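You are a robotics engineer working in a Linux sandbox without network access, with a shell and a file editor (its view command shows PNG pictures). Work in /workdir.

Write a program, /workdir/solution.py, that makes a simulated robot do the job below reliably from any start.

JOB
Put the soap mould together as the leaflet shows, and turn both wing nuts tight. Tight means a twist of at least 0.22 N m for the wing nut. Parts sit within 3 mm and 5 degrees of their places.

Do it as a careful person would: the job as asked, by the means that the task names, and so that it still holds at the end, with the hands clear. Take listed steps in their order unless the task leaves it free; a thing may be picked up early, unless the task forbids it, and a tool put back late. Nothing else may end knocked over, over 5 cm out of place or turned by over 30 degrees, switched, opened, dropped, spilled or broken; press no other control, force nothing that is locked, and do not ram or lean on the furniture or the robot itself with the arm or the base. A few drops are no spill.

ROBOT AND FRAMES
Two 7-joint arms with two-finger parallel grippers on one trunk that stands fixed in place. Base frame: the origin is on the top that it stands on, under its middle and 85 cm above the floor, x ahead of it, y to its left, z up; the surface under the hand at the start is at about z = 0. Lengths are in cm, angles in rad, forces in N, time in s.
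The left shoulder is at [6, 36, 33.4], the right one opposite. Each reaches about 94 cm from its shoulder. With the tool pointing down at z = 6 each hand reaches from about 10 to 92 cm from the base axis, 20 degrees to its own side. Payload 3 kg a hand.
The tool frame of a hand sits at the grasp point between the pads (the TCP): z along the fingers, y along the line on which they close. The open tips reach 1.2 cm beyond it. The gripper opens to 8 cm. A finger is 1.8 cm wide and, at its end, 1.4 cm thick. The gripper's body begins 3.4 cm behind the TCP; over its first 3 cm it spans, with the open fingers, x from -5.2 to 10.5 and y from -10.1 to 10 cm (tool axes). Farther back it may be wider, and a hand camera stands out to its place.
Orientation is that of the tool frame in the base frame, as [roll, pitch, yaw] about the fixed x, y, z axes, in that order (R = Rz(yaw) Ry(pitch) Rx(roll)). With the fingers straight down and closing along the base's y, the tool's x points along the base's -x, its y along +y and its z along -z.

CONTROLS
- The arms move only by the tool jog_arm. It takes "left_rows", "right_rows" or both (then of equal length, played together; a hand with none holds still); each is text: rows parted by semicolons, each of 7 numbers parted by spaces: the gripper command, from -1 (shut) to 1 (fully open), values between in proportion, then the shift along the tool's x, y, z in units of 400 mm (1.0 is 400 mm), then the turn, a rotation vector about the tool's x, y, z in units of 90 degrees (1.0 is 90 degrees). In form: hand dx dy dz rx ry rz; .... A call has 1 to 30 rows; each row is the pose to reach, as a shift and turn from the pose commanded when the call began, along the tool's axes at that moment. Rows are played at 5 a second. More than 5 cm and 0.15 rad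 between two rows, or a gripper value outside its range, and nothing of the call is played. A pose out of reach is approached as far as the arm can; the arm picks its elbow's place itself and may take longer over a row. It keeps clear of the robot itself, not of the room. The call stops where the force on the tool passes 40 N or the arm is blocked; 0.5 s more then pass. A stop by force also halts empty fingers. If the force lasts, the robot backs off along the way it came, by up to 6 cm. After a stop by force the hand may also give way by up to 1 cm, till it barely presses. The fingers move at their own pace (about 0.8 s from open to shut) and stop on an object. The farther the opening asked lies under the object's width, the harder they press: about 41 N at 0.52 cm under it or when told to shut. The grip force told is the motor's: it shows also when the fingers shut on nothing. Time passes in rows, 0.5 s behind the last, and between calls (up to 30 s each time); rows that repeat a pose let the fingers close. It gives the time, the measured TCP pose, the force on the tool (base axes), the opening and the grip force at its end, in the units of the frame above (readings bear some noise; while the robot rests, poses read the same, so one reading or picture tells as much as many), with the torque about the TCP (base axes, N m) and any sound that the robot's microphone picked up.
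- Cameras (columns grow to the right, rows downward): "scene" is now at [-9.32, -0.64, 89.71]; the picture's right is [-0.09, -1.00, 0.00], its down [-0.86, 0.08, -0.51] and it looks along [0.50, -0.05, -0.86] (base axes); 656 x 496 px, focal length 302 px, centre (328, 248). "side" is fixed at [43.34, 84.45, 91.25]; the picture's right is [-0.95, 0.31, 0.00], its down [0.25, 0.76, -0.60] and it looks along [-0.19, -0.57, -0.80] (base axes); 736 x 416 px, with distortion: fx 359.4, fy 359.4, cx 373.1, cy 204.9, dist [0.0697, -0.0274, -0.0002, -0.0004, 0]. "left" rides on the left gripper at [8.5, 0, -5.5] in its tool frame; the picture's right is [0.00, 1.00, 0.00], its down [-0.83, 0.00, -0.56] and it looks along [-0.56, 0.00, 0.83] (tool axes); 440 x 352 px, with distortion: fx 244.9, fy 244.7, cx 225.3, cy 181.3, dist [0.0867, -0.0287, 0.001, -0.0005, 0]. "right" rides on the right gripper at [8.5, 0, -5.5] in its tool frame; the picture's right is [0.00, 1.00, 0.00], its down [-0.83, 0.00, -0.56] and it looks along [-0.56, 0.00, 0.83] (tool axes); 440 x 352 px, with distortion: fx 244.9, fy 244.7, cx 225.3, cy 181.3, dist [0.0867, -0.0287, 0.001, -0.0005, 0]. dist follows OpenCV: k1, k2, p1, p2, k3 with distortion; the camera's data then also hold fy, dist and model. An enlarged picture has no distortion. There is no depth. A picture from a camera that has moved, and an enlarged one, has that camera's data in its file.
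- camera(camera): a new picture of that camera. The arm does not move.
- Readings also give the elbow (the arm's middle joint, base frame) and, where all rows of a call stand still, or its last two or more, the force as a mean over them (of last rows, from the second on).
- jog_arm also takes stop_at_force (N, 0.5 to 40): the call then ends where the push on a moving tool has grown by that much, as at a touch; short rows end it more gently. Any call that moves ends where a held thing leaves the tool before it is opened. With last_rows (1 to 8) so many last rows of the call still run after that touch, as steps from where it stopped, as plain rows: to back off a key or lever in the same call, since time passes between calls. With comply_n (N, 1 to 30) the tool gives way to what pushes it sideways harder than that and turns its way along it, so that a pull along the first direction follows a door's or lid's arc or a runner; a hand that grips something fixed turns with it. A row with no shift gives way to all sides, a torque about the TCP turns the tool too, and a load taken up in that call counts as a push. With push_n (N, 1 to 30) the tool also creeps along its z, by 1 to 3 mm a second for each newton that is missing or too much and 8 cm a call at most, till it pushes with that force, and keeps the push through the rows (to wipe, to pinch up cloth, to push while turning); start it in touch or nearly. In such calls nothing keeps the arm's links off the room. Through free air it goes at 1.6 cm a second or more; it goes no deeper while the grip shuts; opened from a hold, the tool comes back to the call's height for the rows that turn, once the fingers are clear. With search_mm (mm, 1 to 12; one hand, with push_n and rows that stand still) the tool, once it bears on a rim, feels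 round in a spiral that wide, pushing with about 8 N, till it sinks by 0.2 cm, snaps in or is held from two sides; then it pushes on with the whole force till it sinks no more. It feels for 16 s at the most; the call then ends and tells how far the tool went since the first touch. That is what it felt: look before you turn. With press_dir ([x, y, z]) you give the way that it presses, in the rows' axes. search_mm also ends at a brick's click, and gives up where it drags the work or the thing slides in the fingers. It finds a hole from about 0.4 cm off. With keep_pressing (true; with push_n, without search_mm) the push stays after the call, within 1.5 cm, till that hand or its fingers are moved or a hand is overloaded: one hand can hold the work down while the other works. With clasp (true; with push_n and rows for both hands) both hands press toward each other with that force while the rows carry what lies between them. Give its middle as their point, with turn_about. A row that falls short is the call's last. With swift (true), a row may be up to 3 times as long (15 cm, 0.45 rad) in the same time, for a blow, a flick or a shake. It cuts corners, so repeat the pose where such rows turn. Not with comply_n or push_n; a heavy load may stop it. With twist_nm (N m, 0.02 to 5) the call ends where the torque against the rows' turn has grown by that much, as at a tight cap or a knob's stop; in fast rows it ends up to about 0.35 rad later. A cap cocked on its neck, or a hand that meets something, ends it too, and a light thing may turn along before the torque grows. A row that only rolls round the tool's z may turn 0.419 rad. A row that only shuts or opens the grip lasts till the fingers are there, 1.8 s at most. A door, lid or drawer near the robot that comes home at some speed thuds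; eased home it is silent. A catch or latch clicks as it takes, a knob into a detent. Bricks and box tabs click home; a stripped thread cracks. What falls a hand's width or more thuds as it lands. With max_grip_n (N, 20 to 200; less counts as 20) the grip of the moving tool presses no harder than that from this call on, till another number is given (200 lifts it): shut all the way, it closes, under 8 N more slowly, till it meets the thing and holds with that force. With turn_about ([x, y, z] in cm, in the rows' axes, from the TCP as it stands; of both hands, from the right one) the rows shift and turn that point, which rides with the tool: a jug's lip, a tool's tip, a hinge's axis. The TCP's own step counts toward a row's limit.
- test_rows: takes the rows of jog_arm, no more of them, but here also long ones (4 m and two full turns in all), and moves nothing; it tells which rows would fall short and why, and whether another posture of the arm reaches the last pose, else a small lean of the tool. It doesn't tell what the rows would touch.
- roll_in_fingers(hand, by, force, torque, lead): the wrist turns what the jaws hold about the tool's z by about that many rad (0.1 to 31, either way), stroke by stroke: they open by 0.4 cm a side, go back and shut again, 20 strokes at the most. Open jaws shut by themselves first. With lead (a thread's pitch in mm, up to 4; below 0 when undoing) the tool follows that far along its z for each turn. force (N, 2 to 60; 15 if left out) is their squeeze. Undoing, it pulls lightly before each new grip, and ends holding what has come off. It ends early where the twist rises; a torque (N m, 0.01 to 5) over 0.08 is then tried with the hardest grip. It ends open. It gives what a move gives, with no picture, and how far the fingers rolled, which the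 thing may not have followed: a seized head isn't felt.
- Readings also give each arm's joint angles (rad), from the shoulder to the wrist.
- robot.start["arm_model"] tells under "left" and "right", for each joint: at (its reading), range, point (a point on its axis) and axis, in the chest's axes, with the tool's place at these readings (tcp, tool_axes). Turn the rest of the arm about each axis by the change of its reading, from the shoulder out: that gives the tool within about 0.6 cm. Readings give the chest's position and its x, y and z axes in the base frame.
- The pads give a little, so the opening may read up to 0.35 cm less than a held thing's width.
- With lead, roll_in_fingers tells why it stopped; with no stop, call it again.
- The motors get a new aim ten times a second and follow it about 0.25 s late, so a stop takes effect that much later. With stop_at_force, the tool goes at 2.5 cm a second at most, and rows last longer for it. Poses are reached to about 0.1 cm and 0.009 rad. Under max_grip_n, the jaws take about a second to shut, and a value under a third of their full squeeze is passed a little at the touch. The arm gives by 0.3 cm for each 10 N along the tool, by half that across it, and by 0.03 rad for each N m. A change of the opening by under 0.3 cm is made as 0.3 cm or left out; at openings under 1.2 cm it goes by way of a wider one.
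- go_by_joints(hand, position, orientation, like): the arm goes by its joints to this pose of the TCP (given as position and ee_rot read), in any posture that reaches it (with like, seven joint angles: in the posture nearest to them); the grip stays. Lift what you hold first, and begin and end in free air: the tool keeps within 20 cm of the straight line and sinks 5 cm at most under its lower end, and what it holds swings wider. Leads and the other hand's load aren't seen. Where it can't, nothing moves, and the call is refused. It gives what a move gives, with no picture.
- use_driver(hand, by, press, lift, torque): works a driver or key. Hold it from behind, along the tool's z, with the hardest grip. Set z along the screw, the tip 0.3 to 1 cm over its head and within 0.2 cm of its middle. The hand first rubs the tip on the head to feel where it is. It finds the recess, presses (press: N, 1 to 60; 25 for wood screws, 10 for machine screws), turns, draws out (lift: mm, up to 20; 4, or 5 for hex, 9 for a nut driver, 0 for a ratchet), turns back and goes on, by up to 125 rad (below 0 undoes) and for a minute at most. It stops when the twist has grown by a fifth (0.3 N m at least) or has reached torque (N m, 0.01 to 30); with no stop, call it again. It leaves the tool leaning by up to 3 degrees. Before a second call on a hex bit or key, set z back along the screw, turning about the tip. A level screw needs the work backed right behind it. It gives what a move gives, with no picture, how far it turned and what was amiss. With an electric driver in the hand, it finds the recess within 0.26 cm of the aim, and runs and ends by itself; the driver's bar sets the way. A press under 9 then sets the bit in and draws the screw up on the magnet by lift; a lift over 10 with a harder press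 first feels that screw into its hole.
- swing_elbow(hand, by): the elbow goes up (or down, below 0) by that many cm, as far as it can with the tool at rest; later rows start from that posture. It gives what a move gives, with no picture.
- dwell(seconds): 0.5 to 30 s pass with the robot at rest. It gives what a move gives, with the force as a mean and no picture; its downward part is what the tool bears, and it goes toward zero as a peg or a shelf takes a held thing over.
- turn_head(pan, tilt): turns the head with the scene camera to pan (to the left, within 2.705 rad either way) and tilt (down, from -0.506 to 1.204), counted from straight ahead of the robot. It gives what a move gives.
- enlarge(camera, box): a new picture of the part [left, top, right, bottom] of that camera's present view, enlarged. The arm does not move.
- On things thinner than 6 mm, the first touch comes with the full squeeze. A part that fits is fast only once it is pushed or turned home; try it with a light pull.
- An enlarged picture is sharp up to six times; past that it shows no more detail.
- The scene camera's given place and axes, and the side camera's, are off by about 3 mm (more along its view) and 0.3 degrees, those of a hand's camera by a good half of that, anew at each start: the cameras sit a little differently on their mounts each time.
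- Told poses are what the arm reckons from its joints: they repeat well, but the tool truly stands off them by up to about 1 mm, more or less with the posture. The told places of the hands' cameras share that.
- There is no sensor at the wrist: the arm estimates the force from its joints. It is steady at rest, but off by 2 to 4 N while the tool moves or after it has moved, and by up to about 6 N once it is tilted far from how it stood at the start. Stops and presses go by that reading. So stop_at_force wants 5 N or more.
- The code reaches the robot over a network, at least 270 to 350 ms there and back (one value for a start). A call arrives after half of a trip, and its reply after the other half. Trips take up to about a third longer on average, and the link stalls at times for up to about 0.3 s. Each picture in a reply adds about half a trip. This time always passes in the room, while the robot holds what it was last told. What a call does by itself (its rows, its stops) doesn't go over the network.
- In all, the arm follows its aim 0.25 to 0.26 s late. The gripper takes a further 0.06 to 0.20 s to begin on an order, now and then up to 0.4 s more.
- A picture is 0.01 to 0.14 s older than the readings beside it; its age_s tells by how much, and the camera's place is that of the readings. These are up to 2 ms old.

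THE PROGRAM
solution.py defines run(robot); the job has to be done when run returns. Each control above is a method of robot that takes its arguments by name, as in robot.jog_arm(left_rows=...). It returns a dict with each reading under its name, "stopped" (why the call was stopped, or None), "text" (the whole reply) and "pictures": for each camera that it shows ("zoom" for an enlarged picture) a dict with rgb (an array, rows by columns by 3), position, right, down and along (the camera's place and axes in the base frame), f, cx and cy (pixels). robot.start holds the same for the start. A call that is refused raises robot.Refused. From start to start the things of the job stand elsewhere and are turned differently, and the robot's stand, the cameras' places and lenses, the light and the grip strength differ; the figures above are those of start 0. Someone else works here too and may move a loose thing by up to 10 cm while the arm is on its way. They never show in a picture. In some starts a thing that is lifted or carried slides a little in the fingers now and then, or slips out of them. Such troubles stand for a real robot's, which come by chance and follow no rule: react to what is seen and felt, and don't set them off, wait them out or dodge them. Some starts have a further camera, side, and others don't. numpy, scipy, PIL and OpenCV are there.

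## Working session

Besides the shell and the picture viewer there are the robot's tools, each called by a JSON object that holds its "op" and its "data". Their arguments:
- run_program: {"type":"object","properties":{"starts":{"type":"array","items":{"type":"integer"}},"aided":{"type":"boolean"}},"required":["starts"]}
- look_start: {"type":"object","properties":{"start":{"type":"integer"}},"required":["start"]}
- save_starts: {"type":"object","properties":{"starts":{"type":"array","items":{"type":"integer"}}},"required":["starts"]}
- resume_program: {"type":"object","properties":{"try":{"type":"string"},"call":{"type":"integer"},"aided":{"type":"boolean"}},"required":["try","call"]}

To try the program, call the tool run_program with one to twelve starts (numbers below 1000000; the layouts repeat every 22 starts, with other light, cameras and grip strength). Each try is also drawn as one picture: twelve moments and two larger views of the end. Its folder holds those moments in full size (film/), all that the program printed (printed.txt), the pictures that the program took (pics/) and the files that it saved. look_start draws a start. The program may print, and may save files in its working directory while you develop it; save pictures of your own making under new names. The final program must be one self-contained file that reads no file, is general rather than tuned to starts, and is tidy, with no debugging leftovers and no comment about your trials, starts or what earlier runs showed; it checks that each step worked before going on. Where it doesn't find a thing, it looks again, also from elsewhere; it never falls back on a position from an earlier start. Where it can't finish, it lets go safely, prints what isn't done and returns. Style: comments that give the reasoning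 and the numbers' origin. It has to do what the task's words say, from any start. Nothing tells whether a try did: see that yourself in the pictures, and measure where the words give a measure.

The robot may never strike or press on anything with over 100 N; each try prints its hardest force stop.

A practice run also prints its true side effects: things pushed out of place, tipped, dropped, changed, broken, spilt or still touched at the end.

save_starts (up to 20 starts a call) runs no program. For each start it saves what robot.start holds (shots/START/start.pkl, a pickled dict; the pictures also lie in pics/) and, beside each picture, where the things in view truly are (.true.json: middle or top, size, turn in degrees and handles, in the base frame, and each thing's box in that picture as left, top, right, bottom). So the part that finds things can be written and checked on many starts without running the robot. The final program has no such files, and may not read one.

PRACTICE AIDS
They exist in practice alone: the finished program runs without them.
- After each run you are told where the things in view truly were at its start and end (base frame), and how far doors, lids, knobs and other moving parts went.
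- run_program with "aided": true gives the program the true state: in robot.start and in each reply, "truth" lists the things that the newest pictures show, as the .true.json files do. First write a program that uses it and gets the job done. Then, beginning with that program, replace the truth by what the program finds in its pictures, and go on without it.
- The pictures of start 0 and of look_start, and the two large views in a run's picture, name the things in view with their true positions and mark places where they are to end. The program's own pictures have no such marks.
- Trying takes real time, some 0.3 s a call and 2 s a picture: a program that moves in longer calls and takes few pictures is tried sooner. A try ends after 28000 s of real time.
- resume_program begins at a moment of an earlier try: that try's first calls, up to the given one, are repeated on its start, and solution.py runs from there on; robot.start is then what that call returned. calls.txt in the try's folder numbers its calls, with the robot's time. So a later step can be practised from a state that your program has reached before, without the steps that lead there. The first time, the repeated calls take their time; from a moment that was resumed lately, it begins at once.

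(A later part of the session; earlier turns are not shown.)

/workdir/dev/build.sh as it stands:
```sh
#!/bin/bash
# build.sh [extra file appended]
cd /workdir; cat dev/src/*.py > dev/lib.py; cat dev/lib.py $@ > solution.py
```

View /workdir/runs/049_start167/film.png

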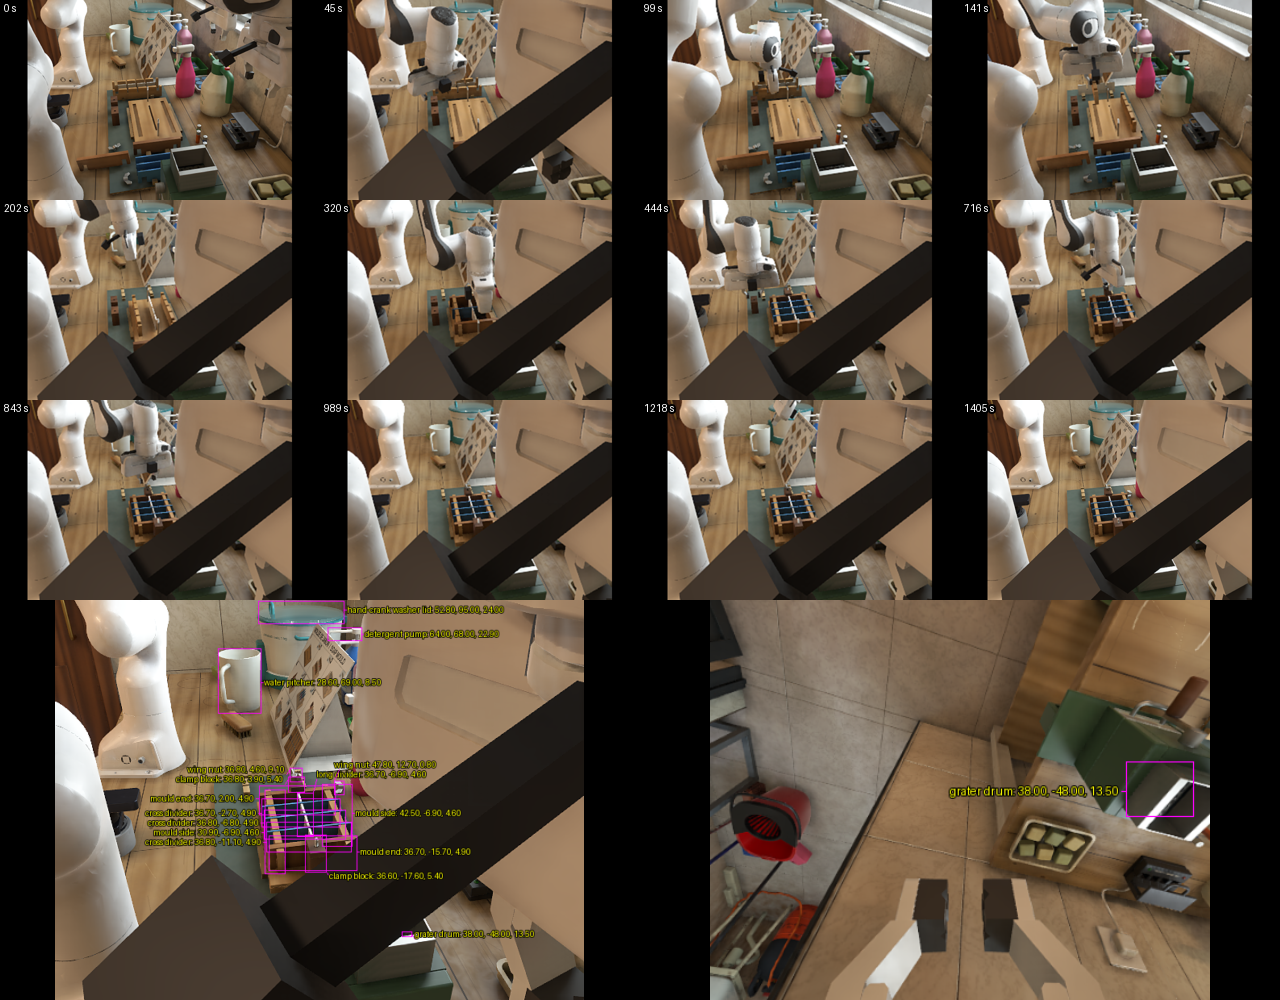

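```bash
cd /workdir; cat dev/src/30_vision* dev/src/35_search*
```

```text
# ----------------------------------------------------------------------------
# Pictures, and fitting a shape's edges to them
# ----------------------------------------------------------------------------

CUBE = Shape([slab((-1, 1), (-1, 1), (-1, 1))], 1)
# Hue is told as log(red / green) and log(blue / green), less those of the base's wood, which takes
# out the camera's cast. For each kind: its hue in light, in shade, and the spread about that line.
HUES = {"side": ((0, 0), (0.17, -0.33), 0.04), "long divider": ((-0.22, 0.33), (-0.07, 0.11), 0.04),
        "end": ((0.13, -0.02), (0.16, -0.14), 0.04), "cross divider": ((-0.8, 0.72), (-0.5, 0.53), 0.1),
        "clamp block": ((0.09, 0.1), (0.16, 0), 0.04), "wing nut": ((-0.24, 0.32), (-0.12, 0.22), 0.035)}


def hue(rgb):
    logs = np.log(rgb + 3)
    return logs[..., ::2] - logs[..., 1:2]


class Picture:
    """An enlarged picture of a hand's camera; these have no distortion."""

    def __init__(self, shot, mount, fingers, wood=None):
        self.told = pose(shot["position"], Rotation.from_matrix(
            np.c_[shot["right"], shot["down"], shot["along"]]).as_matrix())
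        self.camera = self.told @ mount
        self.focal, self.centre = shot["f"], np.array([shot["cx"], shot["cy"]]) - 0.5
        self.rgb = cv2.GaussianBlur(np.asarray(shot["rgb"], np.float32), (0, 0), 0.7)
        self.size = np.array(self.rgb.shape[1::-1])
        self.fingers = [(CUBE, finger) for finger in fingers]
        self.wood = wood

    @property
    def eye(self):
        return self.camera[:3, 3]

    def pixels(self, local):
        """Where points given in the camera's own frame show."""
        return self.focal * local[..., :2] / np.maximum(local[..., 2:], 0.5) + self.centre

    def project(self, points):
        return self.pixels(carry(inv(self.camera), points))

    def rays(self, pixels):
        return unit(np.insert((pixels - self.centre) / self.focal, 2, 1, axis=-1)) @ self.camera[:3, :3].T

    def scale(self, point):
        """Pixels for a cm at a point."""
        return self.focal / max(carry(inv(self.camera), point)[2], 5)

    def shows(self, pixels):
        return ((pixels > 3) & (pixels < self.size - 4)).all(-1)

    def colours(self, pixels):
        if not pixels.size:
            return np.zeros((*pixels.shape[:-1], 3))
        flat = pixels.reshape(len(pixels), -1, 2).astype(np.float32)
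        found = cv2.remap(self.rgb, flat, None, cv2.INTER_LINEAR, borderMode=cv2.BORDER_REPLICATE)
        return found.reshape(*pixels.shape[:-1], 3)

    def likeness(self, kind, rgb):
        """How much some colours are like those of a kind of part (0 to 1)."""
        lit, shaded, spread_ = map(np.array, HUES[kind])
        off, way = hue(rgb) - self.wood - lit, shaded - lit
        off -= np.clip(off @ way / (way @ way), 0, 1)[..., None] * way
        return np.exp(-0.5 * (off ** 2).sum(-1) / spread_ ** 2)

    def sees(self, points, hiders):
        """Which points are in the picture and behind none of `hiders`, pairs of shape and pose."""
        seen = self.shows(self.project(points))
        for shape, where in [*hiders, *self.fingers]:
            back = np.linalg.inv(where)
            seen[seen] = ~shape.hides(carry(back, points[seen]), carry(back, self.eye))
        return seen

    def edges_of(self, shape, where, hiders):
        """The shape's edge points that show, and the direction across each in the picture."""
        facing = (shape.faces * (carry(inv(where), self.eye) - shape.points)[:, None]).sum(2) > 0
        index = np.flatnonzero(~shape.smooth | (facing[:, 0] != facing[:, 1]))
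        index = index[self.sees(carry(where, shape.points[index]), [(shape, where), *hiders])]
        points = shape.points[index]
        along = unit(self.project(carry(where, points + 0.01 * shape.ways[index])) - self.project(carry(where, points)))
        return points, along[:, ::-1] * (-1, 1)

    def find_edges(self, pixels, across, reach):
        """How far across from each pixel the likeliest edge lies, and how clear it is (0 to 1)."""
        steps = np.arange(-np.ceil(reach) - 2, np.ceil(reach) + 3)
        aside = np.array([-2, 0, 2])[:, None, None] * (across[:, ::-1] * (-1, 1))[:, None, None]
        profile = self.colours(pixels[:, None, None] + aside + steps[:, None] * across[:, None, None]).mean(1)
        # Contrast counts against the brightness, so that edges in shade weigh the same.
        slope = np.linalg.norm(profile[:, 2:] - profile[:, :-2], axis=2) / (profile.mean((1, 2))[:, None] + 25)
        before, peak, after = slope[:, :-2], slope[:, 1:-1], slope[:, 2:]
        offset = steps[2:-2] + np.clip(0.5 * (after - before) / np.maximum(2 * peak - before - after, 1e-6), -1, 1)
        clear = np.where((peak >= before) & (peak > after), np.clip((peak - 0.04) / (peak + 0.04), 0, 1), 0)
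        best = np.arange(len(pixels)), (clear / (1 + (1.5 * offset / reach) ** 2)).argmax(1)
        return offset[best], clear[best]


def fit_edges(shape, pictures, seen_from, slack, hiders=(), reach=0.3):
    """Finds the values that lay a shape's edges on those in the pictures.

    `seen_from(values)` gives the shape's pose in each camera's frame; `slack` is how far each value
    may be expected to lie from zero, and `reach` how many cm the edges may be off at first.
    """
    slack = np.asarray(slack, float)
    values = np.zeros(len(slack))
    for narrow in (1, 0.6, 0.35, 0.2, 0.1):
        matches = []
        for picture, local in zip(pictures, seen_from(values)):
            where = picture.camera @ local
            scale = picture.scale(carry(where, shape.middle))
            points, across = picture.edges_of(shape, where, hiders)
            pixels, span = picture.pixels(carry(local, points)), max(2.0, narrow * reach * scale)
            offset, clear = picture.find_edges(pixels, across, span)
            # Neighbours on an edge err together: a picture counts for 30 points at most.
            trust = clear / (0.4 + 0.01 * scale) ** 2 * min(1, 30 / max(len(points), 1))
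            matches.append((points, across, (pixels * across).sum(1) + offset, trust, np.full(len(points), span / 3)))

        def misses(values):
            return np.concatenate([
                (picture.pixels(carry(local, points)) * across).sum(1) - found
                for picture, local, (points, across, found, _, _) in zip(pictures, seen_from(values), matches)])

        trust, tolerance = (np.concatenate([match[k] for match in matches]) for k in (3, 4))
        for loosen in (3, 1.5, 1):
            miss = misses(values)
            slopes = np.array([misses(values + 1e-4 * step) - miss for step in np.eye(len(values))]) / 1e-4
            weighted = slopes * trust / (1 + (miss / (loosen * tolerance)) ** 2)
            values = values - np.linalg.solve(weighted @ slopes.T + np.diag(slack ** -2),
                                              weighted @ miss + values / slack ** 2)
    return values


def fit_pose(shape, guess, pictures, slack, hiders=(), reach=0.3, axes=np.eye(3)):
    """The pose near `guess` that fits the pictures, and how well they support it (0 to 1).

    `slack` is how far the guess may be off, along and about `axes`.
    """
    pivot = pose(carry(guess, shape.middle), axes)

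    def placed(values):
        return pivot @ from_step(values[:6]) @ inv(pivot) @ guess

    # The arm stands up to 1 mm off, differently from one place to the next. The newest picture
    # rules, as the hand acts from there; the older ones may shift a little.
    def seen_from(values):
        shifts = np.r_[values[6:], 0, 0].reshape(-1, 2)
        return [shift(*moved) @ inv(picture.camera) @ placed(values) for picture, moved in zip(pictures, shifts)]

    values = fit_edges(shape, pictures, seen_from, [*slack] + [0.06] * (2 * len(pictures) - 2), hiders, reach)
    support = np.concatenate([edge_support(shape, picture.camera @ local, picture, hiders)
                              for picture, local in zip(pictures, seen_from(values))])
    return placed(values), support.sum() / max(len(support), 20)


def edge_support(shape, where, picture, hiders=()):
    """For each of a shape's edge points in view, how well an edge of the picture lies on it (0 to 1)."""
    points, across = picture.edges_of(shape, where, hiders)
    near = 1 + 0.04 * picture.scale(carry(where, shape.middle))
    offset, clear = picture.find_edges(picture.project(carry(where, points)), across, near)
    return clear * np.clip(2 - 2 * np.abs(offset) / near, 0, 1)


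# ----------------------------------------------------------------------------
# Searching a picture for a shape
# ----------------------------------------------------------------------------

def directions(count):
    """Unit vectors spread evenly over the sphere (a golden spiral)."""
    z, angle = 1 - (2 * np.arange(count) + 1) / count, np.arange(count) * np.pi * (3 - np.sqrt(5))
    return np.c_[np.sqrt(1 - z * z) * np.cos(angle), np.sqrt(1 - z * z) * np.sin(angle), z]


VIEWS = directions(300)


@functools.cache
def templates(shape):
    """For each of VIEWS, points that show from there: 24 on edges that run lengthwise,
    24 on the other edges and 16 on faces."""
    def some(which, count):
        return np.flatnonzero(which)[np.linspace(0, which.sum() - 1, count).astype(int)]

    edges, spots = [], []
    for eye in shape.middle + 40 * VIEWS:
        facing = (shape.faces * (eye - shape.points)[:, None]).sum(2) > 0
        shown = (~shape.smooth | (facing[:, 0] != facing[:, 1])) & ~shape.hides(shape.points, eye)
        lengthwise = np.abs(shape.ways[:, 0]) > 0.8
        edges.append(np.r_[some(shown & lengthwise, 24), some(shown & ~lengthwise, 24)])
        spots.append(some(~shape.hides(shape.spots, eye), 16))
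    return np.array(edges), np.array(spots)


class Sweep:
    """A picture made ready for sliding one shape over it."""

    def __init__(self, picture, kind, point, reach, bench):
        self.picture, self.shape = picture, SHAPES.get(kind, BASE)
        likeness = picture.likeness(kind, picture.rgb) if kind in HUES else np.ones(picture.rgb.shape[:2])
        # Parts that are known already account for the edges and colours where they show.
        unknown = np.ones(picture.rgb.shape[:2], np.float32)
        for each in itertools.chain(*(part.boxes for part in bench.parts)):
            corners = picture.project(carry(each, CUBE.corners))
            cv2.fillConvexPoly(unknown, cv2.convexHull(np.int32(corners.round())), 0.2)
        # Coarse enough to forgive the steps between turns: 50 px for a nut, 115 for a side.
        self.shrink = min(1, (30 / self.shape.size + 4) / picture.scale(point))
        rgb, likeness, unknown = (cv2.resize(each, None, fx=self.shrink, fy=self.shrink, interpolation=cv2.INTER_AREA)
                                  for each in (picture.rgb, likeness, unknown))
        # For 8 directions, how clear an edge lies across each within a pixel of every place.
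        dx, dy = (cv2.Sobel(rgb, cv2.CV_32F, *order) / 4 for order in ((1, 0), (0, 1)))
        slopes = np.array([np.linalg.norm(np.cos(angle) * dx + np.sin(angle) * dy, axis=2)
                           for angle in np.arange(8) * np.pi / 8]) / (cv2.blur(rgb.mean(2), (5, 5)) + 25)
        slopes = np.maximum(0, slopes - 1.5 * np.roll(slopes, 4, 0) - 0.03)
        layers = [cv2.GaussianBlur(cv2.dilate(slope / (slope + 0.08), np.ones((3, 3))), (0, 0), 0.8)
                  for slope in slopes]
        self.half = int(reach * self.shrink * picture.scale(point)) + 1
        self.width = 2 * self.half + 1
        layers = np.uint8(255 * np.array(layers + [likeness]) * cv2.erode(unknown, np.ones((3, 3))))
        layers = np.pad(layers, [(0, 0)] + [(self.width,) * 2] * 2)
        self.windows = np.lib.stride_tricks.sliding_window_view(layers, (self.width,) * 2, (1, 2))

    def slide(self, turns, point):
        """For each turn, the best score within reach of a point, and the ray to the shape's middle there."""
        picture, shape = self.picture, self.shape
        if len(turns) > 500:  # in lots, to spare memory
            return tuple(map(np.concatenate, zip(self.slide(turns[:500], point), self.slide(turns[500:], point))))

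        def pixels(points):
            turned = point + (points - shape.middle) @ turns.transpose(0, 2, 1)
            return (picture.project(turned) + 0.5) * self.shrink - 0.5

        def means(layers, places):
            corners = places.round().astype(int) + self.width - self.half
            columns, rows = np.clip(corners, 0, np.array(self.windows.shape[2:0:-1]) - 1).T
            total = sum(self.windows[index].astype(np.uint16) for index in zip(layers.T, rows, columns))
            return total / (255 * len(rows))

        edges, spots = (each[((picture.eye - point) @ turns @ VIEWS.T).argmax(1)] for each in templates(shape))
        places = pixels(shape.points[edges])
        along = pixels(shape.points[edges] + 0.01 * shape.ways[edges]) - places
        layers = (np.arctan2(along[..., 1], along[..., 0]) * 8 / np.pi + 4).round().astype(int) % 8
        # Long straight lines are everywhere: the ends and notches have to show as well.
        outline = np.sqrt(means(layers[:, :24], places[:, :24]) * means(layers[:, 24:], places[:, 24:]))
        colour = means(np.full(spots.shape, 8), pixels(shape.spots[spots]))
        scores = (outline * (0.3 + 0.7 * np.sqrt(colour))).reshape(len(turns), -1)
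        moves = np.c_[np.divmod(scores.argmax(1), self.width)][:, ::-1] - self.half
        return scores.max(1), picture.rays(picture.project(point) + moves / self.shrink)


def turns_of(kind, ups):
    """The ways for a part to lie with one of `ups`, in its own frame, upward.

    The yaws lie so close that none of its points is over 0.4 cm off the nearest.
    """
    if kind != "clamp block":
        ups = ups[ups[:, 1] >= 0]  # the others look the same after half a turn
    count = 72 if SHAPES[kind].size > 10 else 24
    level = Rotation.from_euler("zy", np.c_[-np.arctan2(ups[:, 1], ups[:, 0]), -np.arccos(ups[:, 2])]).as_matrix()
    yaws = Rotation.from_euler("z", np.arange(count)[:, None] * 2 * np.pi / count).as_matrix()
    return (yaws[:, None] @ level).reshape(-1, 3, 3)


def likely_turns(kind, resting):
    """The turns in which a part rests on a level top, or else those in which it may lean as well."""
    ups = np.r_[np.eye(3), -np.eye(3)] if resting else np.r_[np.eye(3), -np.eye(3), directions(200)]
    return turns_of(kind, ups[np.abs(ups[:, 0]) < 0.4] if SHAPES[kind].size > 10 else ups)


def sightings(kind, picture, bench):
    """Poses in which a wide picture may show a part that is not yet known, and their scores, the best first."""
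    shape, turns = SHAPES[kind], likely_turns(kind, resting=True)
    rises = -((shape.corners - shape.middle) @ turns[:, 2].T).min(0)
    sweep = Sweep(picture, kind, np.array([30, 0, 2]), 3.5, bench)
    tops = np.concatenate([bench.frame @ [BOARD, BASE.boxes[0]]]
                          + [part.boxes for part in bench.parts if part.seat is not None])
    solids = np.concatenate([bench.stand, bench.frame @ SURROUNDINGS, tops] + [part.boxes for part in bench.parts])
    found = []
    for x, y in itertools.product(np.arange(6, 60, 6), np.arange(-54, 55, 6)):
        # It may lie on the table, on the board or on what stands of the mould.
        below = tops[clearance(tops[:, None], box((x - 3, x + 3), (y - 3, y + 3), (0, 9))[None]) < 0]
        for floor in {0, *np.round(below[:, 2, 3] + np.abs(below[:, 2, :3]).sum(1), 1)}:
            point = np.array([x, y, floor + 1.2])
            if picture.shows(picture.project(point)):
                scores, rays = sweep.slide(turns, point)
                best = scores.argmax()
                middle = picture.eye + rays[best] * (floor + rises[best] - picture.eye[2]) / rays[best, 2]
                where = pose(middle, turns[best]) @ pose(-shape.middle)
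                if clearance(where @ shape.boxes, solids) > -1:
                    found.append((scores[best], where, middle))
    found.sort(key=lambda each: -each[0])
    found = [(score, where) for k, (score, where, middle) in enumerate(found)
             if all(np.linalg.norm((middle - better)[:2]) > 2 for _, _, better in found[:k])]
    fits = [(score, *verify(kind, where, [picture], bench.hiders())) for score, where in found[:10]]
    return sorted(((where, np.sqrt(score * support)) for score, where, support in fits), key=lambda fit: -fit[1])


def colour_support(kind, where, pictures, hiders):
    """How much the faces of a part that would show there have its colour (0 to 1)."""
    spots = carry(where, SHAPES[kind].spots)
    likeness = np.concatenate([picture.likeness(kind, picture.colours(picture.project(
        spots[picture.sees(spots, [(SHAPES[kind], where), *hiders])]))) for picture in pictures])
    return likeness.sum() / max(len(likeness), 5)


def verify(kind, guess, pictures, hiders, slack=(0.4, 0.4, 0.4, 0.1, 0.1, 0.1), reach=0.5, axes=np.eye(3)):
    """Fits a part to the pictures from a guess; tells how well its edges and colour agree, if it has room there."""
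    where, support = fit_pose(SHAPES[kind], guess, pictures, slack, hiders, reach, axes)
    spots = carry(where, SHAPES[kind].spots)
    buried = sum(shape.holds(carry(inv(place), spots)).mean() for shape, place in hiders)  # in other things
    return where, support * min(1, 0.4 + 2 * colour_support(kind, where, pictures, hiders)) * (buried < 0.25)


def recognise(kind, pictures, point, bench):
    """The pose near a point that best fits close pictures from different sides, and how well."""
    shape, turns, hiders = SHAPES[kind], likely_turns(kind, resting=False), bench.hiders()
    scores, rays = map(np.array, zip(*[Sweep(picture, kind, point, 2.5, bench).slide(turns, point)
                                       for picture in pictures]))
    # The middle lies where the rays of the pictures come nearest to each other.
    square = np.eye(3) - rays[..., :, None] * rays[..., None, :]
    eyes = np.array([picture.eye for picture in pictures])[:, None, :, None]
    middles = np.linalg.solve(square.sum(0) + 0.01 * np.eye(3), (square @ eyes).sum(0) + 0.01 * point[:, None])
    sunk = -((shape.corners - shape.middle) @ turns[:, 2].T).min(0) - middles[:, 2, 0]
    score = scores.mean(0) - 0.1 * (np.linalg.norm(square @ (middles - eyes), axis=(2, 3)).max(0) + np.maximum(0, sunk))
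    fits = []
    for _ in range(8):
        best = score.argmax()
        guess = pose(middles[best, :, 0], turns[best]) @ pose(-shape.middle)
        fits.append(verify(kind, guess, pictures, hiders))
        score[(turns * turns[best]).sum((1, 2)) > 1 + 2 * np.cos(12 * DEG)] = -1

    def evidence(fit):
        """Counts the edges that show: seen from above, a board's plain edge would pass for its notched one."""
        return (fit[1] - 0.35) * sum(len(picture.edges_of(shape, fit[0], hiders)[0]) for picture in pictures) ** 0.7

    best = max(fits, key=evidence)[0] @ pose(shape.middle)
    fits += [verify(kind, best @ turn(axis, np.pi) @ pose(-shape.middle), pictures, hiders) for axis in (X, Y)]
    return max(fits, key=evidence)


def find_base(picture):
    """The mould's frame as one picture from high above tells it, and how well that fits."""
    turns = Rotation.from_euler("z", np.arange(-45, 46, 3)[:, None] * DEG).as_matrix()
    point = picture.eye * (1, 1, 0) + BASE.middle
    scores, rays = Sweep(picture, "base", point, 22, Bench()).slide(turns, point)
    ray = rays[scores.argmax()]
    guess = pose(picture.eye + ray * (point - picture.eye)[2] / ray[2], turns[scores.argmax()]) @ pose(-BASE.middle)
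    return fit_pose(BASE, guess, [picture], (1, 1, 0.05, 0.001, 0.001, 0.05), reach=1)


def wood_hue(picture, frame):
    """The hue of the base's top, between its grooves."""
    spots = list(itertools.product((-7.2, -3, 3, 7.2), range(-10, 11, 2), [BASE_TOP]))
    return np.median(hue(picture.colours(picture.project(carry(frame, spots)))), 0)


def fit_base(guess, pictures, hiders):
    """The mould's frame, and the camera's mount, from pictures taken with the hand turned differently."""
    def frame(values):
        return guess @ shift(*values[:3]) @ turn(Z, values[3])

    def seen_from(values):
        shifts = values[10:].reshape(-1, 3)
        return [shift(*moved) @ inv(picture.told @ from_step(values[4:10])) @ frame(values)
                for picture, moved in zip(pictures, shifts)]

    # The board lies flat on the table. The mount may be 2 mm and 0.2 degrees off, the arm 0.5 mm.
    slack = [1, 1, 0.05, 0.02] + [0.25] * 3 + [0.004] * 3 + [0.04] * (3 * len(pictures))
    values = fit_edges(BASE, pictures, seen_from, slack, hiders, reach=0.7)
    return frame(values), from_step(values[4:10])
```

```bash
cd /workdir; dev/build.sh; grep -c "_TAPE\|dev only" solution.py; cp solution.py dev/solution_051.py; cp -r dev/src dev/src_bak_051; ps aux | grep python | grep -v grep | wc -l
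```

```text
0
1
```

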